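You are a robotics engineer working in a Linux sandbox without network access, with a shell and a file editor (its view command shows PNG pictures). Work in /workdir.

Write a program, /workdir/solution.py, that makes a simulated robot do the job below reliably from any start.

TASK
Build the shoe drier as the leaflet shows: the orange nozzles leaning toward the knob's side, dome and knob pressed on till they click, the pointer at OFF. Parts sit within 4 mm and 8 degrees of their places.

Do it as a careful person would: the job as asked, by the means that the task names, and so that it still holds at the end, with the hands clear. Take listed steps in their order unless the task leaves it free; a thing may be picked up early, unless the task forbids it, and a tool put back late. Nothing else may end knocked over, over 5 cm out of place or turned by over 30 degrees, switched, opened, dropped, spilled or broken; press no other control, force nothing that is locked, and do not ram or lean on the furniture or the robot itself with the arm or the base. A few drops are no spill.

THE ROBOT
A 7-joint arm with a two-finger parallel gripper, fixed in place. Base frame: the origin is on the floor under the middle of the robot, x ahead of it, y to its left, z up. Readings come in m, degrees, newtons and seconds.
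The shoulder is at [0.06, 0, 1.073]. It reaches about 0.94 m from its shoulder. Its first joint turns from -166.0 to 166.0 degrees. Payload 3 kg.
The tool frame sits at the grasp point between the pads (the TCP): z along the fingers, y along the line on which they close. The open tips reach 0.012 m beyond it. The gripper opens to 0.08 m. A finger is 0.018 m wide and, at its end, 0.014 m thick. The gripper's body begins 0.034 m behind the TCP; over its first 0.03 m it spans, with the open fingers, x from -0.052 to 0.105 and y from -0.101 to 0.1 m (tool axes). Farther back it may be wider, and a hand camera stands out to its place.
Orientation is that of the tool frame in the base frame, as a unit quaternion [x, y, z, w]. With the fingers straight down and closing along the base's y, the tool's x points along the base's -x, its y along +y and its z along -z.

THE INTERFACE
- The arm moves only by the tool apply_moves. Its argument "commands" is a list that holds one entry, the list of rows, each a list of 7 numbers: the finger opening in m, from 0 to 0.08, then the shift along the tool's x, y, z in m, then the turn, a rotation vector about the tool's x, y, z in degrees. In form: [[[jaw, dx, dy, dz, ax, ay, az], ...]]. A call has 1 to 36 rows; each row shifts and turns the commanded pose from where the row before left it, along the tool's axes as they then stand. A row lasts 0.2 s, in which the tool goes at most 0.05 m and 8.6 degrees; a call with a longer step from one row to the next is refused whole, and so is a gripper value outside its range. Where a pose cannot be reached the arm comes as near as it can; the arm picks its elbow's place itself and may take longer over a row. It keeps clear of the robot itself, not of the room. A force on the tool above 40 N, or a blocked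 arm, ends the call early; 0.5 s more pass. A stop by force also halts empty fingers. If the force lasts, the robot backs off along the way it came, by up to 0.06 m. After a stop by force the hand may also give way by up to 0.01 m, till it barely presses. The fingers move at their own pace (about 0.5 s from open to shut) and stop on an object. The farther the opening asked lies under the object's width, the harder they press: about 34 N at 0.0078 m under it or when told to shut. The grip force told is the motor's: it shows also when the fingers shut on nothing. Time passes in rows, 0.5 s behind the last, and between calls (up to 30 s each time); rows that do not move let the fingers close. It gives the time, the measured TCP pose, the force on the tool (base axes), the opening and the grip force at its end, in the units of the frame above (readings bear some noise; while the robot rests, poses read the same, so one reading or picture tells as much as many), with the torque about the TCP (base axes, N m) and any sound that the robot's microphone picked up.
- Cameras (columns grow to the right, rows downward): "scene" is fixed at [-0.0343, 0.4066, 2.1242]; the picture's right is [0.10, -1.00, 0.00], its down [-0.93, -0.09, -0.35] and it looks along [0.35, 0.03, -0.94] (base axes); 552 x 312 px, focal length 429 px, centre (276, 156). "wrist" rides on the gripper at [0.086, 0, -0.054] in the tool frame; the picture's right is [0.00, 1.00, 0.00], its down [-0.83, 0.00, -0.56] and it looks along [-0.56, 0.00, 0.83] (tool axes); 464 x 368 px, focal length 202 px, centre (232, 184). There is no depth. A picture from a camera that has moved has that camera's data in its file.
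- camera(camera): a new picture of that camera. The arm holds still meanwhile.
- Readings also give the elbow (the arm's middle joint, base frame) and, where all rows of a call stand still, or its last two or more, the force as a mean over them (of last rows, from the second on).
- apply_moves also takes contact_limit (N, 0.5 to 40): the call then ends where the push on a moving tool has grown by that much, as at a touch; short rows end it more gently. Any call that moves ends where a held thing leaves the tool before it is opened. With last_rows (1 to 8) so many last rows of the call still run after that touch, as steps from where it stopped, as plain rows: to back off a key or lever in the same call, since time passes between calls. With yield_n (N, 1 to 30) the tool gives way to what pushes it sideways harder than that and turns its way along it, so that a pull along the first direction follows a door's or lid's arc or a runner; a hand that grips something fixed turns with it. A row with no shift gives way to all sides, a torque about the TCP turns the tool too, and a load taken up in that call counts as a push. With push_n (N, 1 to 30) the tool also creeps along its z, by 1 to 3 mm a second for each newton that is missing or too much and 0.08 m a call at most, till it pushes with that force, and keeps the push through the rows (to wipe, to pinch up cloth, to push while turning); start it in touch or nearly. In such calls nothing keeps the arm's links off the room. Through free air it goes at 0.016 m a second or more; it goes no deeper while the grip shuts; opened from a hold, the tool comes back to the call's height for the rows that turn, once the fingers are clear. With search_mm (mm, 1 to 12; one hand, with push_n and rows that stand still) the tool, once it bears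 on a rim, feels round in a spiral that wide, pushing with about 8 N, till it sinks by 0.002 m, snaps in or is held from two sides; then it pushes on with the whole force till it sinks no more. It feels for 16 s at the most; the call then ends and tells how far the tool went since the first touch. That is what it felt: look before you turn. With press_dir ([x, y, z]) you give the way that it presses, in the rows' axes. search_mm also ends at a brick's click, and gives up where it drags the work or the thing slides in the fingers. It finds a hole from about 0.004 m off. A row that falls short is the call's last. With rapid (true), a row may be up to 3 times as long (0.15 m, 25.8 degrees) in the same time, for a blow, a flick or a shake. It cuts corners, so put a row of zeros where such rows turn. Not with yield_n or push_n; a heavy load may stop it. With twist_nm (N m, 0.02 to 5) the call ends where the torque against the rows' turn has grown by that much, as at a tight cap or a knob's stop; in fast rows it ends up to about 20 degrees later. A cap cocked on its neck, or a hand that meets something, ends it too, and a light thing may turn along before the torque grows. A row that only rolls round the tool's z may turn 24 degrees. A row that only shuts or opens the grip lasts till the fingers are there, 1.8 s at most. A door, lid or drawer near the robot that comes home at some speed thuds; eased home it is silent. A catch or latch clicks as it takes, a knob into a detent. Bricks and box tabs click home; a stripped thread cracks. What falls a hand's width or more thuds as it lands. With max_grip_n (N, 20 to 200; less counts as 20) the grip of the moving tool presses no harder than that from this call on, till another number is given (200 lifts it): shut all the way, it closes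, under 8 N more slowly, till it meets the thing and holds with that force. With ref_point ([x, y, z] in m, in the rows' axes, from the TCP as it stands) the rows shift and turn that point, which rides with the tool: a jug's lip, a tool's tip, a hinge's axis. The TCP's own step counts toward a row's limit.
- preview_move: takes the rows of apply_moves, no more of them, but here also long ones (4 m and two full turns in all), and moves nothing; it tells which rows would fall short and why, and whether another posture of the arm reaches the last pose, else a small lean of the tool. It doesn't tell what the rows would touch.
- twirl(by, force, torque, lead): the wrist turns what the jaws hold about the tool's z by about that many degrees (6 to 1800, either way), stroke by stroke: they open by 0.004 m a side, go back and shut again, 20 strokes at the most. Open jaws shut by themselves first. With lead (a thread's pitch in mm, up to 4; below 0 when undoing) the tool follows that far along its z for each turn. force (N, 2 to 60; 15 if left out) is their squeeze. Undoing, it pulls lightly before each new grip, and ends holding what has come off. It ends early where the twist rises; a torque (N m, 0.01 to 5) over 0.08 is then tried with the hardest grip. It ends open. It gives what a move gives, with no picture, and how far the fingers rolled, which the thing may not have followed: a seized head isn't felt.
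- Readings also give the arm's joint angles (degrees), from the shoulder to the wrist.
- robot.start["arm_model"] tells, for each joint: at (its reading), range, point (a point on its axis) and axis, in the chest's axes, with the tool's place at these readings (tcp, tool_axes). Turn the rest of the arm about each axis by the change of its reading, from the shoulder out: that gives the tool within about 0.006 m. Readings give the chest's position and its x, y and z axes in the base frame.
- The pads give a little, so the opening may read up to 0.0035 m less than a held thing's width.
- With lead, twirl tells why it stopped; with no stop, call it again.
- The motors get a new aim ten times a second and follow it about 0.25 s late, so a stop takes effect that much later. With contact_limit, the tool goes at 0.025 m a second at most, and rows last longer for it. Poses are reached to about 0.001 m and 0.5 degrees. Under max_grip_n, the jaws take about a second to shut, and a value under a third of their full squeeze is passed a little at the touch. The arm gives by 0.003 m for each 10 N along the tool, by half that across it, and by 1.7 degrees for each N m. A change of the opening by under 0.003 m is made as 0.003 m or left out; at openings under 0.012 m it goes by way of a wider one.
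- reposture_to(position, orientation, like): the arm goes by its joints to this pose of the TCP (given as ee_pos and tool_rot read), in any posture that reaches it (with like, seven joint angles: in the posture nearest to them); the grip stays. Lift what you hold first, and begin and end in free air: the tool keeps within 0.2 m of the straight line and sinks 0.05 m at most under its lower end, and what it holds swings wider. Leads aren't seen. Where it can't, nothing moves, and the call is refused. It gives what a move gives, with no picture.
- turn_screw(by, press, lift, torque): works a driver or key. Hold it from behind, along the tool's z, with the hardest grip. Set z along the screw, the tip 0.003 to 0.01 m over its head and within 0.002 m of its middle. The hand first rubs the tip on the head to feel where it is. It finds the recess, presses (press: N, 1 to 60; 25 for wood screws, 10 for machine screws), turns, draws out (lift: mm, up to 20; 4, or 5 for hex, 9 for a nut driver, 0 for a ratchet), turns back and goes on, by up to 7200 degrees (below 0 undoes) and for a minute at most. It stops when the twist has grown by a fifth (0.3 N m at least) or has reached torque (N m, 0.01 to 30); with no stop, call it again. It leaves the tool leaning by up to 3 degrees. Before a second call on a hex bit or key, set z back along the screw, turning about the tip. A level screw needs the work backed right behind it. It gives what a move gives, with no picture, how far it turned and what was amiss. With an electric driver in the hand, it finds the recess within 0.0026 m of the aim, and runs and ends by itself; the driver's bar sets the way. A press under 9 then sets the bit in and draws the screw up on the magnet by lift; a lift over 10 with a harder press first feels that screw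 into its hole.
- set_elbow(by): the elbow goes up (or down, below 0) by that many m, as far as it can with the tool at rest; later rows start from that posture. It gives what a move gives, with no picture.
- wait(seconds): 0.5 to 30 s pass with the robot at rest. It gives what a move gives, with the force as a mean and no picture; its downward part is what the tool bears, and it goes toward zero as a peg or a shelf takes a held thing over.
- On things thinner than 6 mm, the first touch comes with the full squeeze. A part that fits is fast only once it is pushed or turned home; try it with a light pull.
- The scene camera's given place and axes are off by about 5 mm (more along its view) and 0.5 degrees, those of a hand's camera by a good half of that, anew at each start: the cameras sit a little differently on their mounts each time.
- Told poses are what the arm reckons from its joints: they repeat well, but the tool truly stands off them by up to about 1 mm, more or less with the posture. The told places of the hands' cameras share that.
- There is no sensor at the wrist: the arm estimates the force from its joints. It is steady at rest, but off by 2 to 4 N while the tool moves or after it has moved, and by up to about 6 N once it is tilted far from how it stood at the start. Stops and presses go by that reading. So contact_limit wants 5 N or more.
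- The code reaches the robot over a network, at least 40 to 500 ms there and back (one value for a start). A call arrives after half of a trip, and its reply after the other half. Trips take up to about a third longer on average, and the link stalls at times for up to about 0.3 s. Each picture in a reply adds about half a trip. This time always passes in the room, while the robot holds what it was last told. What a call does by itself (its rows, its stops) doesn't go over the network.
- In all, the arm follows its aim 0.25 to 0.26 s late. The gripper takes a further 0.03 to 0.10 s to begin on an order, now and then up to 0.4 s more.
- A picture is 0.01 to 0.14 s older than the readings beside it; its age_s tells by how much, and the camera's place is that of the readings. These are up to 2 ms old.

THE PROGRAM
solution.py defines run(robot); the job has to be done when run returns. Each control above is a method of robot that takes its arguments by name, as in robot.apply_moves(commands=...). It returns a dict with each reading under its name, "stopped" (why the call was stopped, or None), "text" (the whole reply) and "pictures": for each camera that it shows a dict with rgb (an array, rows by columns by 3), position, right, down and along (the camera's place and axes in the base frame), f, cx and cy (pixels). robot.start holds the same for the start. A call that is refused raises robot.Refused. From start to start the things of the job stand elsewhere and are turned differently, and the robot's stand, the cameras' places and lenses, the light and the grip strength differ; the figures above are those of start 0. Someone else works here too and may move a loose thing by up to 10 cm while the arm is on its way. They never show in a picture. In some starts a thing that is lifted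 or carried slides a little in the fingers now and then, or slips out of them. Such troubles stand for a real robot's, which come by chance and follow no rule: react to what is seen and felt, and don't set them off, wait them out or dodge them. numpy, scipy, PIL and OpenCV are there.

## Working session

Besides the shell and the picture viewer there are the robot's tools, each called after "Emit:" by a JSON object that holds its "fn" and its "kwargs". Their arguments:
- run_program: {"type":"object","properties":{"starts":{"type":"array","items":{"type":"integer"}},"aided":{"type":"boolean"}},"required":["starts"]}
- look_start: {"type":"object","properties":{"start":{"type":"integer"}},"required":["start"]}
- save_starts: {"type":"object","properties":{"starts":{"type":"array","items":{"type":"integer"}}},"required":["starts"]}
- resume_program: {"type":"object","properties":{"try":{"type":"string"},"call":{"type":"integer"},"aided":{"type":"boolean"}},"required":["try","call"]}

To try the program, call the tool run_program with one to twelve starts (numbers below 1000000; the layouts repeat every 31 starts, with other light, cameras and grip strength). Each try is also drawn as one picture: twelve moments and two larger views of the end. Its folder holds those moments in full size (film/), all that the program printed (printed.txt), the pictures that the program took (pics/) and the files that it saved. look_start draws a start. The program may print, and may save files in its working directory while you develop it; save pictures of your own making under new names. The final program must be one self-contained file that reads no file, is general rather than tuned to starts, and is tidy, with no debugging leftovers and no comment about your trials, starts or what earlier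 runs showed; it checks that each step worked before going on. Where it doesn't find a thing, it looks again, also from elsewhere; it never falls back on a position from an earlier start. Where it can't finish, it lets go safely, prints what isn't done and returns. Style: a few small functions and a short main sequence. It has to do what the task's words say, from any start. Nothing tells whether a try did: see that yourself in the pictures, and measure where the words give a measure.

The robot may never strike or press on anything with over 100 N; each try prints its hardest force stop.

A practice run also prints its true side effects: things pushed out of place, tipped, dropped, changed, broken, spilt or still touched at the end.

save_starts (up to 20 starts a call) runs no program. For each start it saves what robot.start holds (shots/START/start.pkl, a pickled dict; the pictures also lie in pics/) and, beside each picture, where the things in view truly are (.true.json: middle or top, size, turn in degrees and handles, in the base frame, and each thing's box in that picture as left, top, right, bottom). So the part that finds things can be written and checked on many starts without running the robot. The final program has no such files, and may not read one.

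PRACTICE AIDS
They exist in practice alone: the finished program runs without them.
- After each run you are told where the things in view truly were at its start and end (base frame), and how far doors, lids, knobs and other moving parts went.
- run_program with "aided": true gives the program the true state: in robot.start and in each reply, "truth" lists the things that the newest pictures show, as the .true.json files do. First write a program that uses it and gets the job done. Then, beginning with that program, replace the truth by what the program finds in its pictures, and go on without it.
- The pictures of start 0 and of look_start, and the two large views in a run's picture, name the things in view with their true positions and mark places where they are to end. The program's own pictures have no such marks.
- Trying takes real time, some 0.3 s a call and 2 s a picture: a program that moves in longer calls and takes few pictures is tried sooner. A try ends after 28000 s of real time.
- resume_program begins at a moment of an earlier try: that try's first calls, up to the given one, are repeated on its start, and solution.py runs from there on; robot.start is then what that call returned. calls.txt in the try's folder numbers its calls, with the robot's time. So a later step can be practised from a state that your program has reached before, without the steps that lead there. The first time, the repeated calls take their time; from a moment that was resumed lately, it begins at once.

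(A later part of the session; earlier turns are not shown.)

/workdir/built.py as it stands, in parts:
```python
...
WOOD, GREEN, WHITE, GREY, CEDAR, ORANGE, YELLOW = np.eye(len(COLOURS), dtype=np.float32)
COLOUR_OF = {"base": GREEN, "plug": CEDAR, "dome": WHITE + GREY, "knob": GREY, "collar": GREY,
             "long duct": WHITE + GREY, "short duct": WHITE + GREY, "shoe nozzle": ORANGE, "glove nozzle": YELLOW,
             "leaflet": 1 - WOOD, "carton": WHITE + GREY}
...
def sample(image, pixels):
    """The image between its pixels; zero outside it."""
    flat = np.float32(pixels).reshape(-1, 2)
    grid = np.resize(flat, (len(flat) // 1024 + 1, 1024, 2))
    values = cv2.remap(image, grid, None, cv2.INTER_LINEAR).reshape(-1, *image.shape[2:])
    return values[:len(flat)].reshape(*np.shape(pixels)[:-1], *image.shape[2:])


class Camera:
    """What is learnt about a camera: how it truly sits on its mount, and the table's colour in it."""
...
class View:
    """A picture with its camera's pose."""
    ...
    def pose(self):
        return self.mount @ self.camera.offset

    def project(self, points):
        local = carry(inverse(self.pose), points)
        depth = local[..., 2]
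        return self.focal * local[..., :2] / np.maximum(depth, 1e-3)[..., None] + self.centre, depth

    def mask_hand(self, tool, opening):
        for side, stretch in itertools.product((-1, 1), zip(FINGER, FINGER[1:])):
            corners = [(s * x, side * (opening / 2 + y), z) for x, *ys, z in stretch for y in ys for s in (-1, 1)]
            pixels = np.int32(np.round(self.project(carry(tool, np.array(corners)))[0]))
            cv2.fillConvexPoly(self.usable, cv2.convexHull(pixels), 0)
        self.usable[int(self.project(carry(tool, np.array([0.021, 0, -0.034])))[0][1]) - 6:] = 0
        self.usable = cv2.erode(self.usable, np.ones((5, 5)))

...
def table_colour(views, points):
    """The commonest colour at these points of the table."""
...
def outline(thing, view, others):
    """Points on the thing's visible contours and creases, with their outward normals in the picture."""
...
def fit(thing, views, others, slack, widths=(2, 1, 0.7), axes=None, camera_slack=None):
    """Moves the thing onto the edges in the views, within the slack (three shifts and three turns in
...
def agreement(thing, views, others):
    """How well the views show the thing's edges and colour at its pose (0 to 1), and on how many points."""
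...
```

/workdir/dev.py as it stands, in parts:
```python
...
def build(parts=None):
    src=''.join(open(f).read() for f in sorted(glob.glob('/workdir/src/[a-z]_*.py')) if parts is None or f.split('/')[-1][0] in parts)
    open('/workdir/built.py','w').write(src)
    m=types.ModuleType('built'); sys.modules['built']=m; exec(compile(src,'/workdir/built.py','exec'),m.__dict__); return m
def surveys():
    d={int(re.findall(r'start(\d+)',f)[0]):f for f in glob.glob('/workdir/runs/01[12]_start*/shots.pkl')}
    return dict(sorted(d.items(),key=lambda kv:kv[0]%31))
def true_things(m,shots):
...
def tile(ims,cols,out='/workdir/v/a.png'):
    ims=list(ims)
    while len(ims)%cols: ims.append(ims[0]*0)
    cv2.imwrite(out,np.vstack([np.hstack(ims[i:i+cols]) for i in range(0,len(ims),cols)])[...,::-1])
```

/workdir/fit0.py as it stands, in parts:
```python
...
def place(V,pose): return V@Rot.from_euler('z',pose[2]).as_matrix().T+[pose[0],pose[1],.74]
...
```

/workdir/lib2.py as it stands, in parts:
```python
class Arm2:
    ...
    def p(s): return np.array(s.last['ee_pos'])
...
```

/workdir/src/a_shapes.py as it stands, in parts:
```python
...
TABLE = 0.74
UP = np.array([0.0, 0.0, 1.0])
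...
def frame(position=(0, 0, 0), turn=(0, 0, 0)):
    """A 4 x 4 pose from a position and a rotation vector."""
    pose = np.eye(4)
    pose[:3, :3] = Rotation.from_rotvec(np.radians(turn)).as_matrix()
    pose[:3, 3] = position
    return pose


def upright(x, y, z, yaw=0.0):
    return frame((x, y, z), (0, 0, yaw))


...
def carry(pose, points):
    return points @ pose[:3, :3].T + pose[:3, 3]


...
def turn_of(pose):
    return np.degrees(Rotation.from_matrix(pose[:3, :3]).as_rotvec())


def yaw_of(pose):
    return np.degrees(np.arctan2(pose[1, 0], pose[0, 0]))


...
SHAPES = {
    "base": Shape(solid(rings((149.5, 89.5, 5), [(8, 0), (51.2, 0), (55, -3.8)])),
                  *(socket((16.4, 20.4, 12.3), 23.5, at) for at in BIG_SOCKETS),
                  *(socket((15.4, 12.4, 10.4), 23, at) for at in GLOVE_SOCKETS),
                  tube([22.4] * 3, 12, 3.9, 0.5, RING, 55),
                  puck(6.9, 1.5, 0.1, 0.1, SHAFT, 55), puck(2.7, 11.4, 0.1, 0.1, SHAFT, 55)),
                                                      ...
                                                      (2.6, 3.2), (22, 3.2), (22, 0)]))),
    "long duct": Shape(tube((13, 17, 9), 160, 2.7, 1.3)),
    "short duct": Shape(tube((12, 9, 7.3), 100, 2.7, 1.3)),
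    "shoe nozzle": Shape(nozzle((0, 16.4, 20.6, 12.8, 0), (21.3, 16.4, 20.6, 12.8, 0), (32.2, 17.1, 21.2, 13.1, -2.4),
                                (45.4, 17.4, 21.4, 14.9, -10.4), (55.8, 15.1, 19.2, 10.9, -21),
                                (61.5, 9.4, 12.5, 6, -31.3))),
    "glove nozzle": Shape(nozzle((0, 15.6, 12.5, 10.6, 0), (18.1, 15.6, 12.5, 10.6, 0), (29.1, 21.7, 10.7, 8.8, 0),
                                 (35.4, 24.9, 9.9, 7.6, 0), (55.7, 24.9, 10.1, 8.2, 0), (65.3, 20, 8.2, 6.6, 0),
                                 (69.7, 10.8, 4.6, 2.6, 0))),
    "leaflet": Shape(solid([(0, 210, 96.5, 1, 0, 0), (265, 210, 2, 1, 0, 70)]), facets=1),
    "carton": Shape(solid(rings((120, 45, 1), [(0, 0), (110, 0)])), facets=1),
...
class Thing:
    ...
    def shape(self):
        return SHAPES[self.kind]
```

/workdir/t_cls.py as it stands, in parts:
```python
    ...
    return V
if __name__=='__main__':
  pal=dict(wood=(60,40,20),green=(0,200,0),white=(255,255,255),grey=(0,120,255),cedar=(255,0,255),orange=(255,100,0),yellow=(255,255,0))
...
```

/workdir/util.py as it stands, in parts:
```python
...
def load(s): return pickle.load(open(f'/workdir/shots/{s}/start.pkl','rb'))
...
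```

View /workdir/v/a.png

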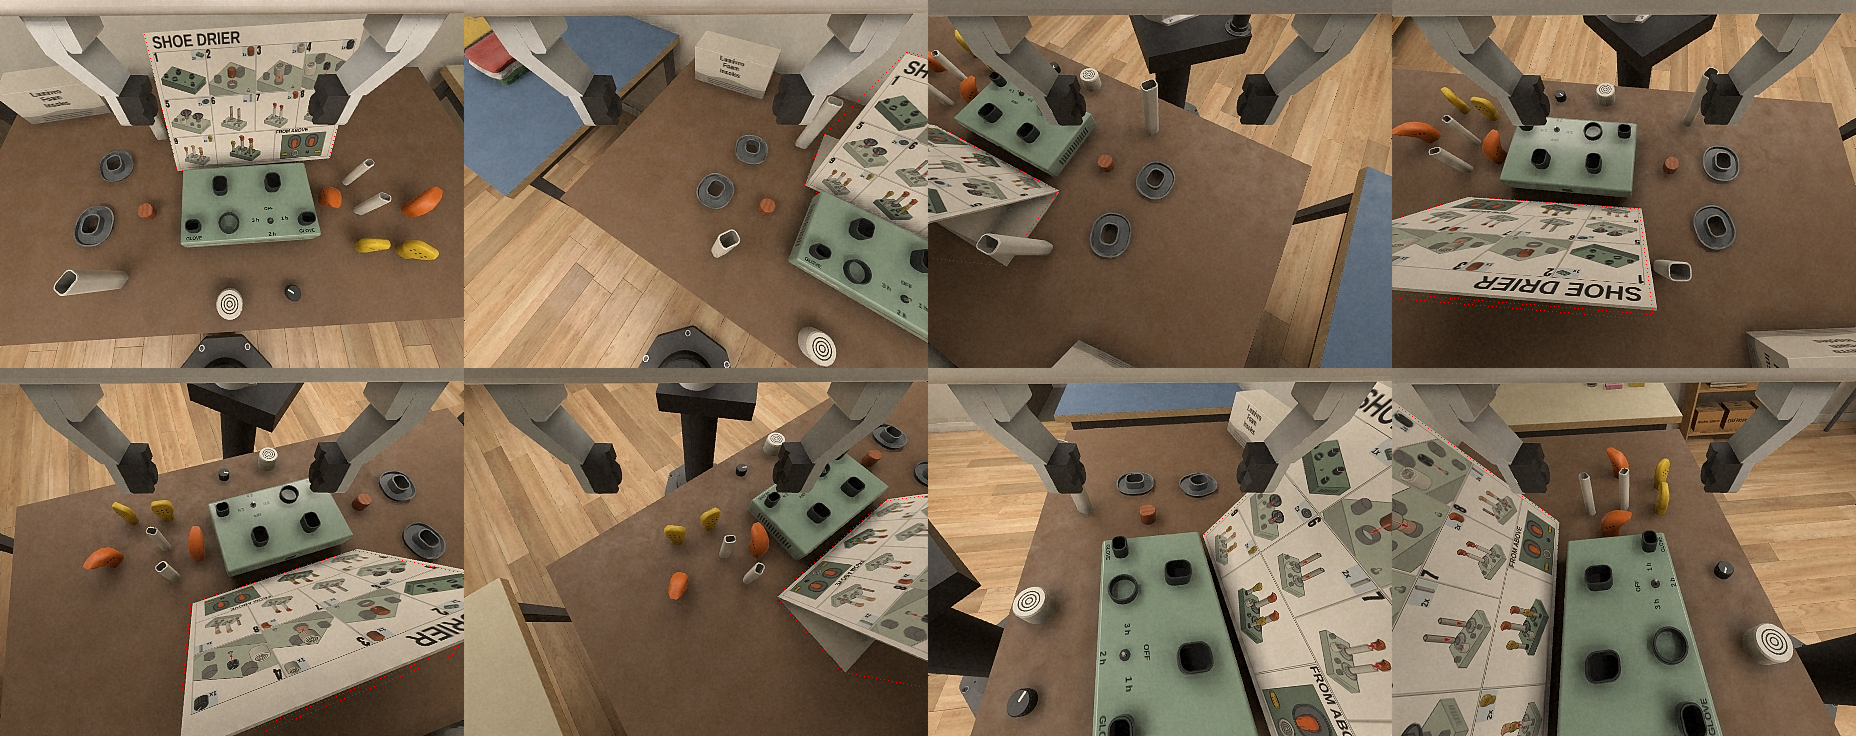

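```bash
cd /workdir; sed -i 's/(265, 210, 2, 1, 0, 70)/(265, 210, 2, 1, 0, 52)/' src/a_shapes.py; cat > src/c_find.py <<'E'

# ---------------------------------------------------------------- finding things

CELL = 0.004
LEVELS = np.array([0.005, 0.015, 0.025, 0.038, 0.052, 0.068, 0.09, 0.115, 0.14, 0.158, 0.19])
ON_TABLE = (0.02, 0.02, 0.0003, 0.05, 0.05, 30)
YAWS = {"plug": [0], "dome": [0], "knob": [0], "shoe nozzle": range(0, 360, 30),
        "base": range(0, 360, 5), "leaflet": range(0, 360, 5), "carton": range(0, 180, 10)}


def table_grid(centre, half, cell=CELL):
    steps = np.arange(-half, half, cell)
    x, y = np.meshgrid(centre[0] + steps, centre[1] + steps, indexing="ij")
    return np.stack([x, y, np.full_like(x, TABLE)], axis=-1)


def footprint(points, grow=0.0):
    """The points' outline from above, grown, as a mask of cells around the origin."""
    half = int((abs(points[:, :2]).max() + max(grow, 0)) / CELL) + 2
    mask = np.ones((8 * half + 4, 8 * half + 4), np.uint8)
    cv2.fillConvexPoly(mask, cv2.convexHull(np.int32(points[:, 1::-1] / CELL * 4 + 4 * half + 2)), 0)
    distance = cv2.distanceTransform(mask, cv2.DIST_L2, 3) * CELL / 4
    return cv2.resize(np.float32(distance <= grow), None, fx=0.25, fy=0.25, interpolation=cv2.INTER_AREA)


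def summed(image, mask):
    return cv2.filter2D(image, -1, mask), mask.sum()


class Votes:
    """The colours that the views agree on in the space above a part of the table."""

    def __init__(self, views, centre, half):
        self.views, self.grid = views, table_grid(centre, half)
        self.levels = []
        for height in LEVELS:
            total = sum(sample(view.shares, view.project(self.grid + height * UP)[0]) for view in views)
            self.levels.append(total / np.maximum(total.sum(axis=-1, keepdims=True), min(len(views), 2.5)))

    def likeness(self, kind, rest):
        """For each cell, how much the space above it looks like this kind of thing resting so."""
        skin = carry(rest, SHAPES[kind].skin)
        top, body, around, above = skin[:, 2].max(), [], [], []
        for height, level in zip(LEVELS, self.levels):
            own = level @ COLOUR_OF[kind]
            section = footprint(skin[abs(skin[:, 2] - min(height, top)) < 0.005])
            if height < top:
                body.append(np.divide(*summed(own - 0.3 * (level @ WOOD), section)))
                around.append(own)
            elif top + 0.015 < height < top + 0.06:
                above.append(np.divide(*summed(own, section)))
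        outer, inner = (summed(np.mean(around, axis=0), footprint(skin, grow)) for grow in (0.02, 0.004))
        return (np.mean(body, axis=0) - (outer[0] - inner[0]) / (outer[1] - inner[1])
                - 0.3 * sum(above) / max(len(above), 1))

    def guesses(self, kind, rests, known):
        """For each likely place of such a thing, best first: its poses there, best first."""
        scores = np.array([self.likeness(kind, rest) for rest in rests])
        best = scores.max(axis=0)
        cells = np.argwhere((best == ndimage.maximum_filter(best, 7)) & (best > 0.05))
        for i, j in cells[np.argsort(-best[tuple(cells.T)])]:
            if not any(covers(thing, self.grid[i, j], 0.008) for thing in known):
                yield [frame(self.grid[i, j]) @ rests[n] for n in np.argsort(-scores[:, i, j])]


def middle(thing):
    vertices = thing.shape.vertices
    return carry(thing.pose, (vertices.min(axis=0) + vertices.max(axis=0)) / 2)


def covers(thing, place, margin):
    """Whether the thing stands over this place of the table."""
    hull = cv2.convexHull(np.float32(carry(thing.pose, thing.shape.vertices)[:, :2]))
    return cv2.pointPolygonTest(hull, (float(place[0]), float(place[1])), True) > -margin


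def standing(kind):
    return [upright(0, 0, 0, yaw) for yaw in YAWS.get(kind, range(0, 180, 30))]


def best_views(views, point, count):
    """The nearest views that show this point."""
    def remoteness(view):
        pixel, depth = view.project(point)
        return depth + 10 * (sample(view.usable, pixel[None])[0] < 0.9)
    return sorted(views, key=remoteness)[:count]


def settle(kind, poses, views, others):
    """The thing that fits the views best, starting from these poses, and its agreement with them."""
    trials = [Thing(kind, pose) for pose in poses]
    views = best_views(views, middle(trials[0]), 9 if kind in ("base", "leaflet") else 5)
    for thing in trials:
        fit(thing, views, others, ON_TABLE, (3, 2, 1.5, 1, 1))
    return max(((agreement(thing, views, others)[0], thing) for thing in trials), key=lambda trial: trial[0])


def find(votes, kind, count, known, rests=None):
    """Up to so many things of this kind, besides the known things."""
    guesses = itertools.islice(votes.guesses(kind, rests or standing(kind), known), count + 2)
    trials = [settle(kind, poses[:6], votes.views, known) for poses in guesses]
    found = []
    for score, thing in sorted(trials, key=lambda trial: -trial[0]):
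        thing.score = score
        if score > 0.0 and not any(covers(other, middle(thing), 0.004) for other in known + found):
            found.append(thing)
    return found

E
cat > t_find.py <<'E'
from dev import *
import time
m=build('abc')
def views_of(S):
    cam=m.Camera(); V=[]
    for c in S:
        v=m.View(c,cam); T=m.frame(c['p']); T[:3,:3]=c['R']; v.mask_hand(T,c['w']); V.append(v)
    return V
ORDER=[('base',1),('leaflet',1),('carton',1),('shoe nozzle',2),('glove nozzle',2),('plug',1),('long duct',2),('collar',2),('short duct',2),('dome',1),('knob',1)]
def err(t,T):
    o=min((o for o in T if o.kind==t.kind),key=lambda o:np.linalg.norm(o.pose[:2,3]-t.pose[:2,3]),default=t)
    per={'plug':1e-9,'dome':1e-9,'knob':1e-9,'base':360,'shoe nozzle':360,'leaflet':360}.get(t.kind,180)
    return np.linalg.norm(o.pose[:2,3]-t.pose[:2,3])*1000,(m.yaw_of(t.pose)-m.yaw_of(o.pose)+per/2)%per-per/2
def one(st):
    cv2.setNumThreads(1)
    t0=time.time()
    S=pickle.load(open(surveys()[st],'rb')); V=views_of(S); T=true_things(m,S)
    c=T[0].pose[:3,3]
    V[0].camera.table_colour=m.table_colour(V,m.table_grid(c,.3,.01))
    votes=m.Votes(V,c,.7); known=[]; line=f'{st}'
    lo=1; hi=0; me=0; my=0; tt=[]
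    for k,n in ORDER:
        t1=time.time()
        F=m.find(votes,k,n,known); known+=F[:n]; tt.append(round(time.time()-t1))
        if k=='base': m.fit(F[0],V,[],m.ON_TABLE,(3,2,1.5,1,.7),camera_slack=[0.003] * 3 + [0.4] * 3); F[0].score=m.agreement(F[0],V,[])[0]
        if len(F)<n: line+=f' MISSING {k}'
        for t in F[:n]:
            e,y=err(t,T); lo=min(lo,t.score)
            if e>3.5 or abs(y)>8 or t.score<.45: line+=f' [{k} {t.score:.2f} e{e:.1f} y{y:.0f}]'
            else: me=max(me,e); my=max(my,abs(y))
        for t in F[n:]: 
            if t.score>.4: line+=f' (false {k} {t.score:.2f})'
    return line+f' lo {lo:.2f} max {me:.1f} {my:.1f} t {time.time()-t0:.0f}'+(str(tt) if st==31 else '')
if __name__=='__main__':
    import multiprocessing as mp
    with mp.Pool(2) as p:
        for l in p.imap(one,[int(a) for a in sys.argv[1:]] or list(surveys())): print(l,flush=True)
E
export OMP_NUM_THREADS=1 OPENBLAS_NUM_THREADS=1; python t_find.py
```

```text
31 [leaflet 0.28 e13.6 y180] [carton 0.32 e0.0 y0] [collar 0.60 e2.4 y10] [collar 0.59 e2.1 y-8] (false knob 0.43) lo 0.28 max 2.0 7.2 t 29[8, 7, 2, 1, 1, 0, 2, 3, 2, 0, 0]
1 [leaflet 0.16 e191.3 y151] [carton 0.28 e0.0 y0] [shoe nozzle 0.38 e3.2 y7] [collar 0.44 e2.0 y-17] [short duct 0.64 e2.0 y-9] [short duct 0.63 e2.7 y-8] (false short duct 0.58) lo 0.16 max 3.4 6.5 t 28
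33 [leaflet 0.21 e32.6 y179] [carton 0.27 e0.0 y0] [long duct 0.59 e2.5 y-9] [collar 0.52 e3.7 y4] (false collar 0.42) lo 0.21 max 3.4 3.8 t 28
3 [leaflet 0.22 e133.2 y-116] [carton 0.30 e0.0 y0] [collar 0.66 e4.1 y11] lo 0.22 max 2.4 2.0 t 28
35 [leaflet 0.50 e5.4 y-0] [carton 0.35 e0.0 y0] (false collar 0.47) lo 0.35 max 2.4 6.0 t 30
5 [leaflet 0.27 e16.1 y-2] [carton 0.31 e781.4 y73] lo 0.27 max 2.0 3.6 t 26
6 [leaflet 0.29 e34.5 y172] lo 0.29 max 1.6 3.2 t 29
38 [leaflet 0.46 e7.2 y-1] [carton 0.29 e0.0 y0] [collar 0.65 e4.1 y2] [short duct 0.79 e0.6 y-11] (false short duct 0.48) lo 0.29 max 2.2 2.2 t 27
8 [leaflet 0.27 e27.5 y1] [carton 0.26 e0.0 y0] (false short duct 0.62) lo 0.26 max 2.6 5.8 t 28
9 [leaflet 0.39 e8.4 y1] [carton 0.37 e0.0 y0] [short duct 0.65 e1.2 y8] [short duct 0.61 e3.6 y-10] (false short duct 0.53) lo 0.37 max 2.3 6.0 t 28
41 [leaflet 0.25 e20.1 y179] [carton 0.25 e0.0 y0] [collar 0.69 e1.4 y9] (false collar 0.40) (false short duct 0.45) lo 0.25 max 1.4 3.3 t 26
11 [carton 0.35 e0.0 y0] [long duct 0.29 e531.0 y0] [short duct 0.39 e381.5 y-46] [dome 0.30 e255.4 y-0] (false knob 0.42) lo 0.29 max 2.8 2.1 t 29
12 [leaflet 0.23 e22.7 y150] [carton 0.32 e0.0 y0] (false short duct 0.48) lo 0.23 max 1.7 7.5 t 28
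13 [leaflet 0.22 e149.0 y159] [carton 0.39 e0.0 y0] (false short duct 0.52) (false short duct 0.50) lo 0.22 max 1.5 7.5 t 30
14 [leaflet 0.39 e9.4 y-3] (false short duct 0.44) lo 0.39 max 2.1 3.2 t 27
15 [leaflet 0.22 e18.7 y-171] [carton 0.31 e12.1 y9] lo 0.22 max 1.7 3.8 t 27
16 [leaflet 0.30 e10.8 y4] [carton 0.29 e0.0 y0] lo 0.29 max 1.3 3.2 t 29
17 [leaflet 0.23 e23.5 y8] [carton 0.20 e0.0 y0] (false collar 0.47) lo 0.20 max 3.2 6.7 t 28
18 [base 0.36 e3.6 y-1] [leaflet 0.22 e13.9 y-2] [carton 0.22 e0.0 y0] [shoe nozzle 0.34 e8.5 y7] [shoe nozzle 0.31 e7.2 y5] [glove nozzle 0.41 e4.1 y-2] [glove nozzle 0.25 e1.6 y-12] [plug 0.28 e4.1 y0] [long duct 0.67 e5.1 y-1] [long duct 0.50 e1.8 y-14] [collar 0.41 e7.2 y6] [collar 0.41 e5.2 y-9] [short duct 0.52 e1.2 y-42] [short duct 0.50 e2.7 y-33] [dome 0.36 e3.3 y-0] [knob 0.37 e2.5 y0] lo 0.22 max 0.0 0.0 t 27
19 [leaflet 0.27 e14.5 y3] [carton 0.31 e0.0 y0] (false short duct 0.56) lo 0.27 max 1.5 5.8 t 27
20 [carton 0.34 e0.0 y0] (false long duct 0.46) (false short duct 0.45) lo 0.34 max 3.4 6.4 t 26
21 [leaflet 0.34 e12.1 y1] [carton 0.37 e0.0 y0] (false collar 0.44) lo 0.34 max 2.2 4.4 t 27
```

```bash
cd /workdir; cat > t_o.py <<'E'
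from t_find import *
st=int(sys.argv[1])
S=pickle.load(open(surveys()[st],'rb')); V=views_of(S); T=true_things(m,S)
V[0].camera.table_colour=m.table_colour(V,m.table_grid(T[0].pose[:3,3],.3,.01))
print([s['age_s'] for s in S],S[0]['f'])
ims=[]
for v in V[:2]+V[4:6]+V[7:]:
    im=cv2.resize(np.uint8(v.rgb),None,fx=1.4,fy=1.4,interpolation=cv2.INTER_CUBIC)
    for t in T:
        for q in v.project(m.outline(t,v,T)[0])[0][::2]: cv2.circle(im,tuple(int((x+.5)*1.4) for x in q),0,(255,0,0),-1)
    ims.append(im[::-1,::-1])
tile(ims,3)
E
python t_o.py 18
```

```text
[0.096, 0.114, 0.119, 0.107, 0.099, 0.107, 0.092, 0.097, 0.115] 202.1
```

View /workdir/v/a.png

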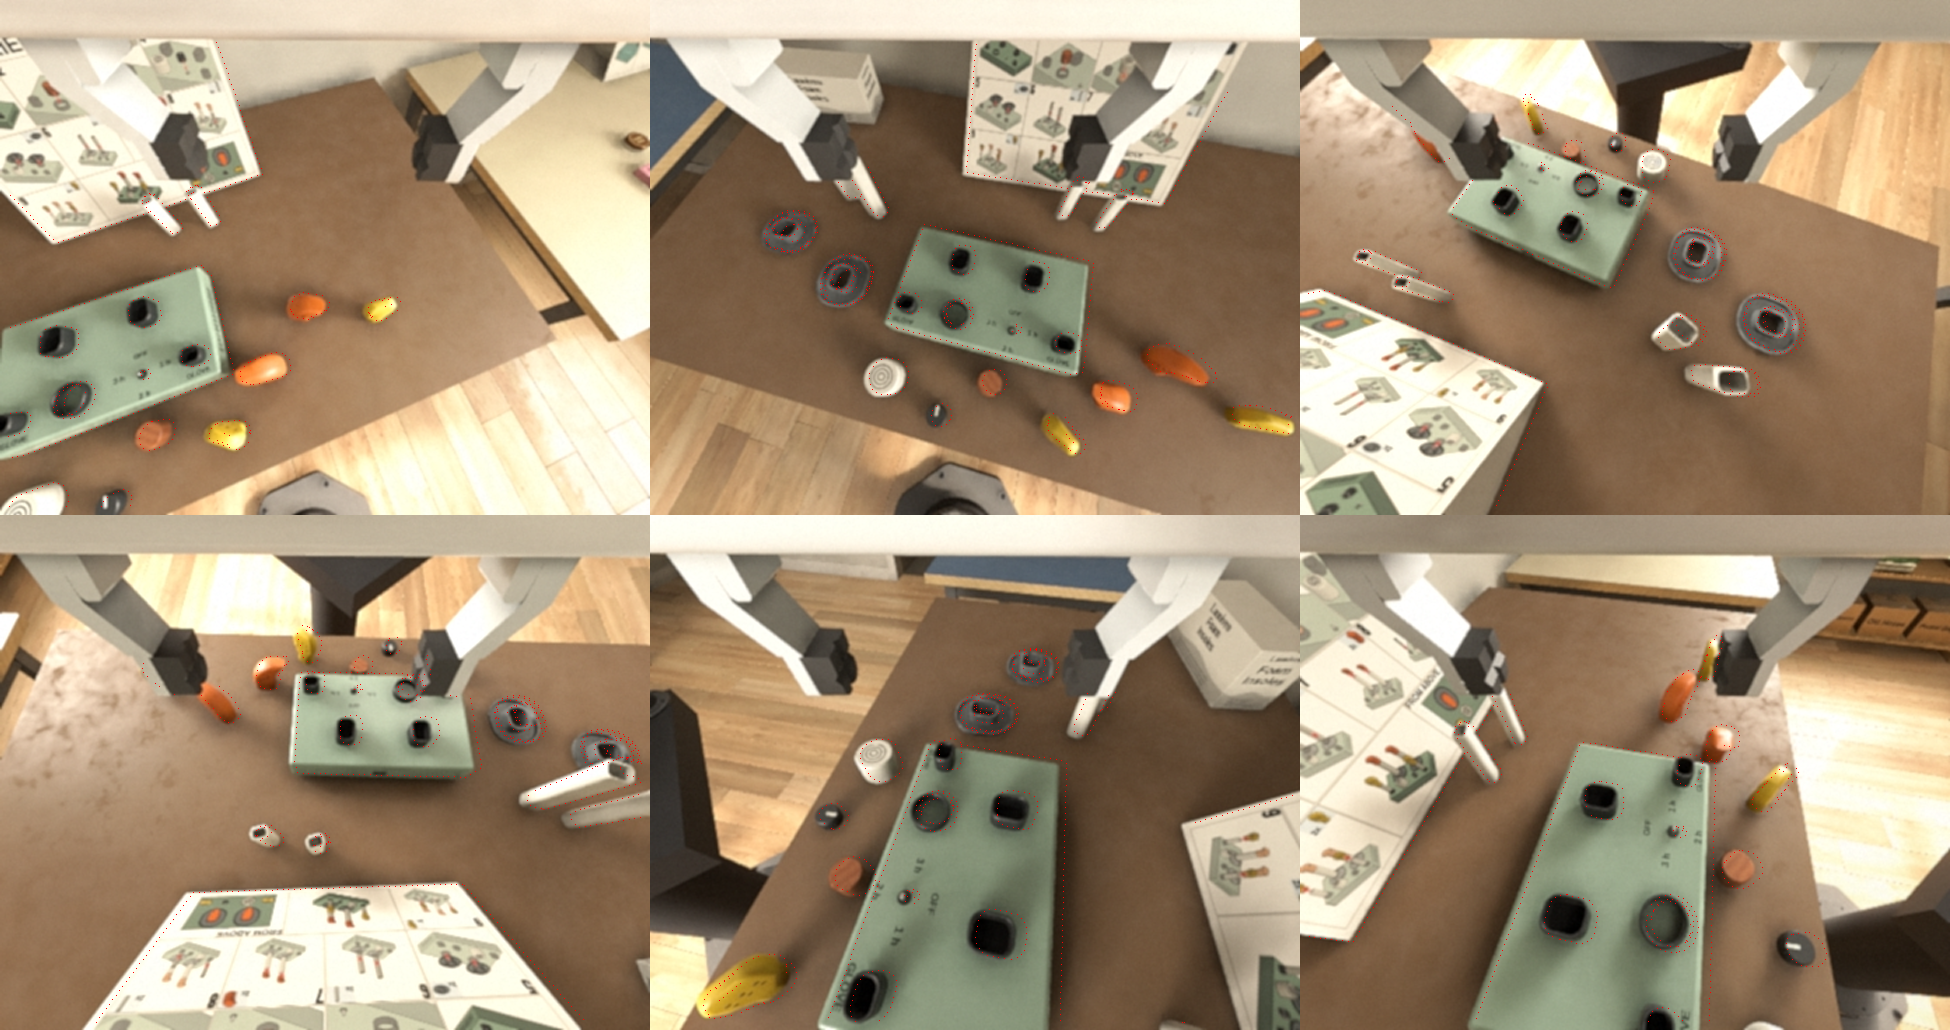

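```bash
cd /workdir; cat > t_e.py <<'E'
from t_find import *
def one(st):
    cv2.setNumThreads(1)
    S=pickle.load(open(surveys()[st],'rb')); V=views_of(S); T=true_things(m,S); cam=V[0].camera
    cam.table_colour=m.table_colour(V,m.table_grid(T[0].pose[:3,3],.3,.01))
    b=T[0]; m.fit(b,V,T,m.ON_TABLE,(6,5,4,3,2,1.5,1,.7),camera_slack=[0.004] * 3 + [0.8] * 3)
    line=f"{st} f{S[0]['f']} {np.round(cam.offset[:3,3]*1000,1)} {np.round(m.turn_of(cam.offset),2)} {m.agreement(b,V,T)[0]:.2f} |"
    for k in (-.008,-.004,0,.004,.008):
        for v in V: v.focal=S[0]['f']*(1+k)
        m.fit(b,V,T,m.ON_TABLE,(1.5,1,.7),camera_slack=[0.004] * 3 + [0.8] * 3)
        line+=' %.3f'%m.agreement(b,V,T)[0]
    return line
import multiprocessing as mp
with mp.Pool(2) as p:
    for l in p.imap(one,list(surveys())): print(l,flush=True)
E
export OMP_NUM_THREADS=1 OPENBLAS_NUM_THREADS=1; python t_e.py
```

```text
31 f202.1 [ 0.  -0.5 -0.1] [-0.14 -0.    0.28] 0.67 | 0.653 0.671 0.668 0.659 0.642
1 f202.1 [ 1.1  1.7 -1.5] [ 0.09  0.   -0.04] 0.61 | 0.580 0.604 0.604 0.598 0.590
33 f202.1 [ 1.1  1.2 -6.2] [0.31 0.05 0.06] 0.64 | 0.641 0.643 0.634 0.622 0.606
3 f202.1 [-0.3 -0.6 -3.4] [-0.12 -0.05  0.09] 0.78 | 0.760 0.779 0.782 0.779 0.770
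35 f202.1 [-0.  -0.8 -2.3] [-0.07  0.17  0.12] 0.71 | 0.690 0.706 0.705 0.696 0.678
5 f202.1 [-0.5 -0.6 -0.1] [-0.13 -0.07  0.13] 0.80 | 0.782 0.797 0.801 0.798 0.788
6 f202.1 [-0.2 -0.7  1.2] [ 0.05 -0.15  0.16] 0.84 | 0.830 0.841 0.837 0.825 0.802
38 f202.1 [-0.  -0.4  5.1] [ 0.09  0.05 -0.55] 0.85 | 0.837 0.844 0.847 0.841 0.829
8 f202.1 [-2.6  2.5 -1.5] [-0.03  0.12 -0.19] 0.80 | 0.777 0.795 0.804 0.805 0.802
9 f202.1 [ 0.7 -1.2  4.8] [-0.25  0.12 -0.27] 0.69 | 0.666 0.685 0.683 0.683 0.680
41 f202.1 [ 1.2 -3.2 -3.1] [0.08 0.1  0.03] 0.78 | 0.765 0.776 0.776 0.767 0.753
11 f202.1 [-0.5 -0.5 -2. ] [-0.19  0.4   0.15] 0.85 | 0.838 0.848 0.851 0.844 0.830
12 f202.1 [2.6 1.9 2.3] [ 0.14 -0.29  0.23] 0.73 | 0.709 0.725 0.727 0.723 0.715
13 f202.1 [-1.8 -0.2  1.8] [0.   0.17 0.06] 0.80 | 0.802 0.805 0.796 0.774 0.744
14 f202.1 [2.  0.3 7.4] [ 0.18 -0.    0.13] 0.85 | 0.842 0.850 0.852 0.844 0.826
15 f202.1 [ 1.9 -0.3  2.1] [-0.02 -0.04 -0.07] 0.79 | 0.768 0.784 0.793 0.792 0.784
16 f202.1 [ 1.8  2.5 -2.2] [ 0.2  -0.26 -0.13] 0.81 | 0.803 0.810 0.816 0.808 0.789
17 f202.1 [ 3.8  1.1 -7.3] [ 0.24 -0.07  0.  ] 0.76 | 0.737 0.757 0.764 0.762 0.751
18 f202.1 [-5.3 -0.9 -4.4] [-0.45 -0.31 -0.21] 0.62 | 0.600 0.613 0.613 0.614 0.612
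19 f202.1 [-1.1 -0.5  0.2] [-0.17 -0.01  0.19] 0.79 | 0.766 0.782 0.787 0.782 0.771
20 f202.1 [ 0.2 -0.3 -5.7] [ 0.37 -0.22  0.03] 0.76 | 0.760 0.765 0.751 0.737 0.727
21 f202.1 [-1.3 -0.6 -7.7] [0.12 0.   0.15] 0.78 | 0.782 0.783 0.771 0.752 0.723
```

```bash
cd /workdir; cat > t_e.py <<'E'
from t_find import *
def one(st):
    cv2.setNumThreads(1)
    S=pickle.load(open(surveys()[st],'rb')); V=views_of(S); T=true_things(m,S); cam=V[0].camera
    cam.table_colour=m.table_colour(V,m.table_grid(T[0].pose[:3,3],.3,.01))
    b=T[0]; m.fit(b,V,T,m.ON_TABLE,(6,5,4,3,2,1.5,1,.7,.7),camera_slack=[0.004] * 3 + [0.8] * 3)
    v=V[5]; c=S[5]; tool=m.frame(c['p']); tool[:3,:3]=c['R']; out=[]
    for s in (1,-1):
        g=np.stack(np.meshgrid(np.arange(.03,.062,.0002),np.arange(-.014,.016,.0002)),-1)
        X=np.dstack([g[...,0]*0+.009,s*g[...,0],g[...,1]])
        im=np.uint8(np.mean([m.sample(w.rgb,w.project(m.carry(m.frame(d['p'])@np.block([[d['R'],np.zeros((3,1))],[np.zeros((1,3)),1]]),X))[0]) for w,d in zip(V,S)],0))
        im[int(.022/.0002),:]=(255,0,0); im[:,int(.01/.0002)]=(255,0,0); im[:,int(.0225/.0002)]=(255,0,0)
        out.append(im[:,::-s])
    im=np.hstack(out).copy(); cv2.putText(im,str(st),(5,140),0,.5,(0,255,255),1)
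    return im
import multiprocessing as mp
with mp.Pool(2) as p: tile(p.map(one,list(surveys())[:20]),5)
E
export OMP_NUM_THREADS=1 OPENBLAS_NUM_THREADS=1; python t_e.py
```

```text
(no output)
```

View /workdir/v/a.png

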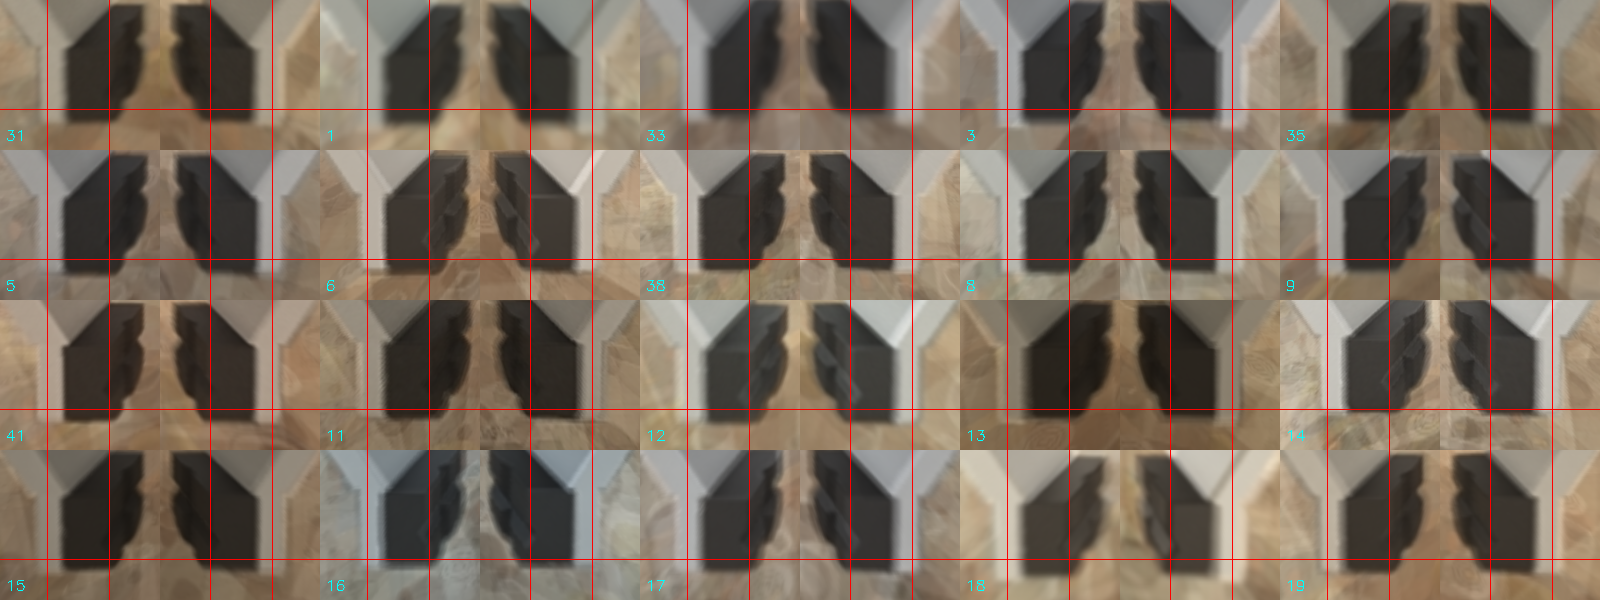

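```bash
cd /workdir; python - <<'E'
s=open('src/c_find.py').read()
s=s.replace('''YAWS = {"plug": [0], "dome": [0], "knob": [0], "shoe nozzle": range(0, 360, 30),
        "base": range(0, 360, 5), "leaflet": range(0, 360, 5), "carton": range(0, 180, 10)}
''','''YAWS = {"plug": [0], "dome": [0], "knob": [0], "shoe nozzle": range(0, 360, 30), "base": range(0, 360, 5)}
LARGE = ("base", "leaflet", "carton")
''')
s=s.replace('''    """The colours that the views agree on in the space above a part of the table."""

    def __init__(self, views, centre, half):
        self.views, self.grid = views, table_grid(centre, half)
        self.levels = []
        for height in LEVELS:
            total = sum(sample(view.shares, view.project(self.grid + height * UP)[0]) for view in views)
''','''    """The colours that the views agree on above a part of the table, the known things left out."""

    def __init__(self, views, centre, half, known=()):
        self.views, self.grid = views, table_grid(centre, half)
        pictures, self.levels = [unexplained(view, known) for view in views], []
        for height in LEVELS:
            total = sum(sample(picture, view.project(self.grid + height * UP)[0])
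                        for view, picture in zip(views, pictures))
''')
s=s.replace('''class Votes:''','''def unexplained(view, known):
    """The view's colours without those that the known things account for."""
    shares = view.shares.copy()
    for thing in known:
        pixels, depth = view.project(carry(thing.pose, thing.shape.skin))
        if np.any(depth > 0.03):
            mask = np.zeros(shares.shape[:2], np.uint8)
            cv2.fillConvexPoly(mask, cv2.convexHull(np.int32(np.round(pixels[depth > 0.03]))), 1)
            shares[cv2.dilate(mask, np.ones((5, 5))) > 0] *= 1 - np.maximum(COLOUR_OF[thing.kind], WHITE + GREY)
    return shares


class Votes:''')
s=s.replace('''    views = best_views(views, middle(trials[0]), 9 if kind in ("base", "leaflet") else 5)
    for thing in trials:
        fit(thing, views, others, ON_TABLE, (3, 2, 1.5, 1, 1))
''','''    views = views if kind in LARGE else best_views(views, middle(trials[0]), 5)
    for thing in trials:
        fit(thing, views, others, ON_TABLE, (8, 6, 4) * (kind in LARGE) + (3, 2, 1.5, 1, 1))
''')
s=s.replace('''def standing(kind):
    return [upright(0, 0, 0, yaw) for yaw in YAWS.get(kind, range(0, 180, 30))]
''','''def standing(yaws):
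    return [upright(0, 0, 0, yaw) for yaw in yaws]
''')
s=s.replace("rests or standing(kind)","rests or standing(YAWS.get(kind, range(0, 180, 30)))")
s+='''
def find_base(views, place):
    """The drier's base near this place, or None. Fitting it also tells how the camera sits on its mount."""
    camera, trials = views[0].camera, []
    poses = next(Votes(views, place, 0.35).guesses("base", standing(range(0, 180, 4)), []), None)
    for turn in (0, 180) if poses else ():
        base, camera.offset = Thing("base", poses[0] @ upright(0, 0, 0, turn)), np.eye(4)
        fit(base, views, [], ON_TABLE, (8, 6, 5, 4, 3, 2, 1.5, 1, 0.7), camera_slack=[0.004] * 3 + [0.8] * 3)
        trials.append((agreement(base, views, [])[0], base, camera.offset))
    score, base, camera.offset = max(trials, key=lambda trial: trial[0], default=(0, None, np.eye(4)))
    return base if score > 0.35 else None

'''
open('src/c_find.py','w').write(s)
s=open('t_find.py').read()
s=s.replace('''def views_of(S):
    cam=m.Camera(); V=[]''','''def views_of(S,cam=None):
    cam=cam or m.Camera(); V=[]''')
s=s.replace("('base',1),","")
s=s.replace('''    votes=m.Votes(V,c,.7); known=[]; line=f'{st}'
''','''    b=m.find_base(V,c+[.05,-.04,0]); V=views_of(S,V[0].camera); known=[b]; line=f'{st} base %.1f %.1f'%err(b,T)
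    bear=np.degrees(np.arctan2(c[1],c[0]-.06)); votes=m.Votes(V,c,.7,known)
''')
s=s.replace('''F=m.find(votes,k,n,known); known+=F[:n]''','''F=m.find(votes,k,n,known,m.standing(bear-90+np.arange(-30,31,3)) if k in m.LARGE else None); known+=[t for t in F[:n] if k!='carton' or t.score>.45]''')
s=s.replace('''        if k=='base': m.fit(F[0],V,[],m.ON_TABLE,(3,2,1.5,1,.7),camera_slack=[0.003] * 3 + [0.4] * 3); F[0].score=m.agreement(F[0],V,[])[0]
''','''        if k=='leaflet': votes=m.Votes(V,c,.7,known)
''')
open('t_find.py','w').write(s)
E
export OMP_NUM_THREADS=1 OPENBLAS_NUM_THREADS=1; python t_find.py
```

```text
31 base 1.0 -0.5 [leaflet 0.27 e50.3 y-2] [carton 0.26 e0.0 y0] (false long duct 0.45) [short duct 0.29 e59.0 y9] [knob 0.33 e638.9 y-0] lo 0.26 max 2.2 7.9 t 22[5, 4, 1, 1, 0, 2, 2, 2, 0, 0]
1 base 1.8 -0.2 [leaflet 0.26 e887.6 y2] [carton 0.25 e0.0 y0] [shoe nozzle 0.26 e4.7 y8] [collar 0.45 e1.9 y12] [short duct 0.63 e3.0 y-13] [short duct 0.61 e2.2 y-12] (false short duct 0.52) (false knob 0.45) lo 0.25 max 3.3 5.8 t 22
33 base 1.0 0.4 [leaflet 0.20 e54.2 y-1] (false carton 0.51) [short duct 0.67 e3.1 y11] [short duct 0.57 e2.9 y-11] lo 0.20 max 2.1 5.8 t 22
3 base 1.5 0.2 [leaflet 0.22 e30.5 y-0] [carton 0.41 e0.0 y0] (false dome 0.41) lo 0.22 max 2.5 3.4 t 22
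35 base 1.3 0.3 [leaflet 0.27 e27.0 y8] [carton 0.45 e0.0 y0] (false collar 0.48) lo 0.27 max 2.4 7.8 t 22
5 base 2.0 0.2 [leaflet 0.32 e12.4 y-4] (false collar 0.48) lo 0.32 max 1.9 3.7 t 23
6 base 0.6 -0.4 [leaflet 0.25 e28.7 y-1] (false knob 0.44) lo 0.25 max 1.6 6.3 t 23
38 base 1.2 -0.2 [carton 0.29 e0.0 y0] (false short duct 0.55) (false dome 0.45) (false knob 0.64) lo 0.29 max 1.8 7.7 t 23
8 base 1.5 0.2 [leaflet 0.32 e16.8 y-4] [carton 0.23 e0.0 y0] (false short duct 0.59) (false knob 0.44) lo 0.23 max 2.5 4.2 t 26
9 base 0.7 -0.4 [carton 0.24 e0.0 y0] (false knob 0.44) (false knob 0.43) lo 0.24 max 2.3 6.7 t 25
41 base 0.3 0.1 [leaflet 0.29 e21.4 y-6] [carton 0.29 e0.0 y0] [collar 0.69 e1.4 y9] (false short duct 0.52) lo 0.29 max 0.6 2.8 t 31
11 base 1.5 -0.2 [leaflet 0.44 e6.5 y2] (false short duct 0.43) lo 0.44 max 2.3 2.2 t 32
12 base 1.0 -0.5 [leaflet 0.22 e111.8 y19] [carton 0.28 e0.0 y0] [short duct 0.69 e1.5 y-10] lo 0.22 max 1.7 7.5 t 32
13 base 0.6 0.1 [leaflet 0.54 e580.1 y4] [carton 0.25 e0.0 y0] (false short duct 0.49) (false short duct 0.45) lo 0.25 max 1.5 7.3 t 32
14 base 1.1 -0.6 [leaflet 0.31 e19.8 y-7] [carton 0.31 e0.0 y0] (false knob 0.55) lo 0.31 max 2.1 3.4 t 35
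15 base 0.5 0.2 [leaflet 0.30 e13.3 y-3] [carton 0.29 e802.0 y-5] (false collar 0.45) lo 0.29 max 1.6 3.6 t 33
16 base 0.3 -0.3 lo 0.46 max 1.1 4.1 t 30
17 base 1.2 0.0 [carton 0.41 e0.0 y0] (false knob 0.53) lo 0.41 max 2.3 4.9 t 29
18 base 1.6 -0.0 [carton 0.40 e0.0 y0] [collar 0.48 e0.2 y11] [short duct 0.66 e1.5 y-39] [short duct 0.65 e2.1 y12] (false short duct 0.54) lo 0.40 max 2.7 7.0 t 32
19 base 1.5 -0.5 [leaflet 0.23 e494.7 y26] [carton 0.22 e0.0 y0] lo 0.22 max 1.4 4.8 t 31
20 base 0.5 0.3 [leaflet 0.34 e9.8 y3] lo 0.34 max 1.6 3.0 t 29
21 base 1.4 0.2 [carton 0.44 e0.0 y0] (false knob 0.41) lo 0.44 max 2.0 2.4 t 30
```

```bash
cd /workdir; cat > t_l.py <<'E'
from t_find import *
import os
def prep(st):
    f=f'/tmp/prep{st}.pkl'
    S=pickle.load(open(surveys()[st],'rb')); V=views_of(S); T=true_things(m,S); c=T[0].pose[:3,3]; cam=V[0].camera
    cam.table_colour=m.table_colour(V,m.table_grid(c,.3,.01))
    if not os.path.exists(f):
        b=m.find_base(V,c); pickle.dump((b.pose,cam.offset),open(f,'wb'))
    p,cam.offset=pickle.load(open(f,'rb'))
    return views_of(S,cam),T,m.Thing('base',p)
def one(st):
    cv2.setNumThreads(1)
    V,T,b=prep(st); c=b.pose[:3,3]; bear=np.degrees(np.arctan2(c[1],c[0]-.06))
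    votes=m.Votes(V,c,.7,[b]); wood=votes.levels[0]@m.WOOD; line=str(st)
    for kind in ('leaflet','carton'):
        rests=m.standing(bear-90+np.arange(-30,31,2)+(kind=='carton')*0); sc=[]
        for r in rests:
            sk=m.carry(r,m.SHAPES[kind].vertices); a,n=m.summed(wood,m.footprint(sk)); o,no=m.summed(wood,m.footprint(sk,.02))
            sc.append((o-a)/(no-n)-4*a/n)
        sc=np.array(sc); k,i,j=np.unravel_index(sc.argmax(),sc.shape); t=m.Thing(kind,m.frame(votes.grid[i,j])@rests[k])
        line+=f' | {sc.max():.2f} e%.0f y%.0f'%err(t,T)
        s,t=m.settle(kind,[t.pose],V,[b]); line+=f' -> {s:.2f} e%.0f y%.0f'%err(t,T)
        break
    L=[t for t in T if t.kind=='leaflet']
    if L: line+=' rel yaw %.0f'%((m.yaw_of(L[0].pose)-bear+90+180)%360-180)
    return line
if __name__=='__main__':
  import multiprocessing as mp
  with mp.Pool(2) as p:
    for l in p.imap(one,list(surveys())): print(l,flush=True)
E
export OMP_NUM_THREADS=1 OPENBLAS_NUM_THREADS=1; python t_l.py
```

```text
31 | 0.35 e3 y-0 -> 0.74 e2 y-1 rel yaw 0
1 | 0.33 e7 y1 -> 0.74 e3 y-0 rel yaw -3
33 | 0.34 e5 y-0 -> 0.72 e2 y-0 rel yaw -6
3 | 0.33 e5 y1 -> 0.85 e2 y-0 rel yaw -7
35 | 0.39 e4 y-0 -> 0.82 e3 y-0 rel yaw -12
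5 | 0.37 e3 y-0 -> 0.78 e3 y-0 rel yaw 16
6 | 0.39 e3 y-1 -> 0.81 e2 y-0 rel yaw 3
38 | 0.38 e3 y-0 -> 0.86 e1 y-0 rel yaw -4
8 | 0.40 e3 y1 -> 0.80 e1 y0 rel yaw 7
9 | 0.38 e6 y-1 -> 0.78 e1 y-0 rel yaw -7
41 | 0.37 e4 y-1 -> 0.82 e1 y-1 rel yaw -1
11 | 0.38 e2 y0 -> 0.68 e2 y0 rel yaw 8
12 | 0.33 e8 y1 -> 0.81 e2 y-0 rel yaw -5
13 | 0.34 e4 y-0 -> 0.85 e1 y-0 rel yaw -6
14 | 0.36 e5 y0 -> 0.84 e1 y-1 rel yaw -8
15 | 0.35 e2 y-1 -> 0.82 e1 y-0 rel yaw 13
16 | 0.42 e2 y-0 -> 0.68 e0 y0 rel yaw -6
17 | 0.41 e5 y-0 -> 0.77 e2 y-0 rel yaw -16
18 | 0.35 e7 y0 -> 0.78 e2 y0 rel yaw -8
19 | 0.37 e2 y1 -> 0.83 e1 y-0 rel yaw -15
20 | 0.36 e3 y-0 -> 0.76 e0 y-0 rel yaw 6
21 | 0.38 e2 y-1 -> 0.71 e1 y-0 rel yaw -3
```

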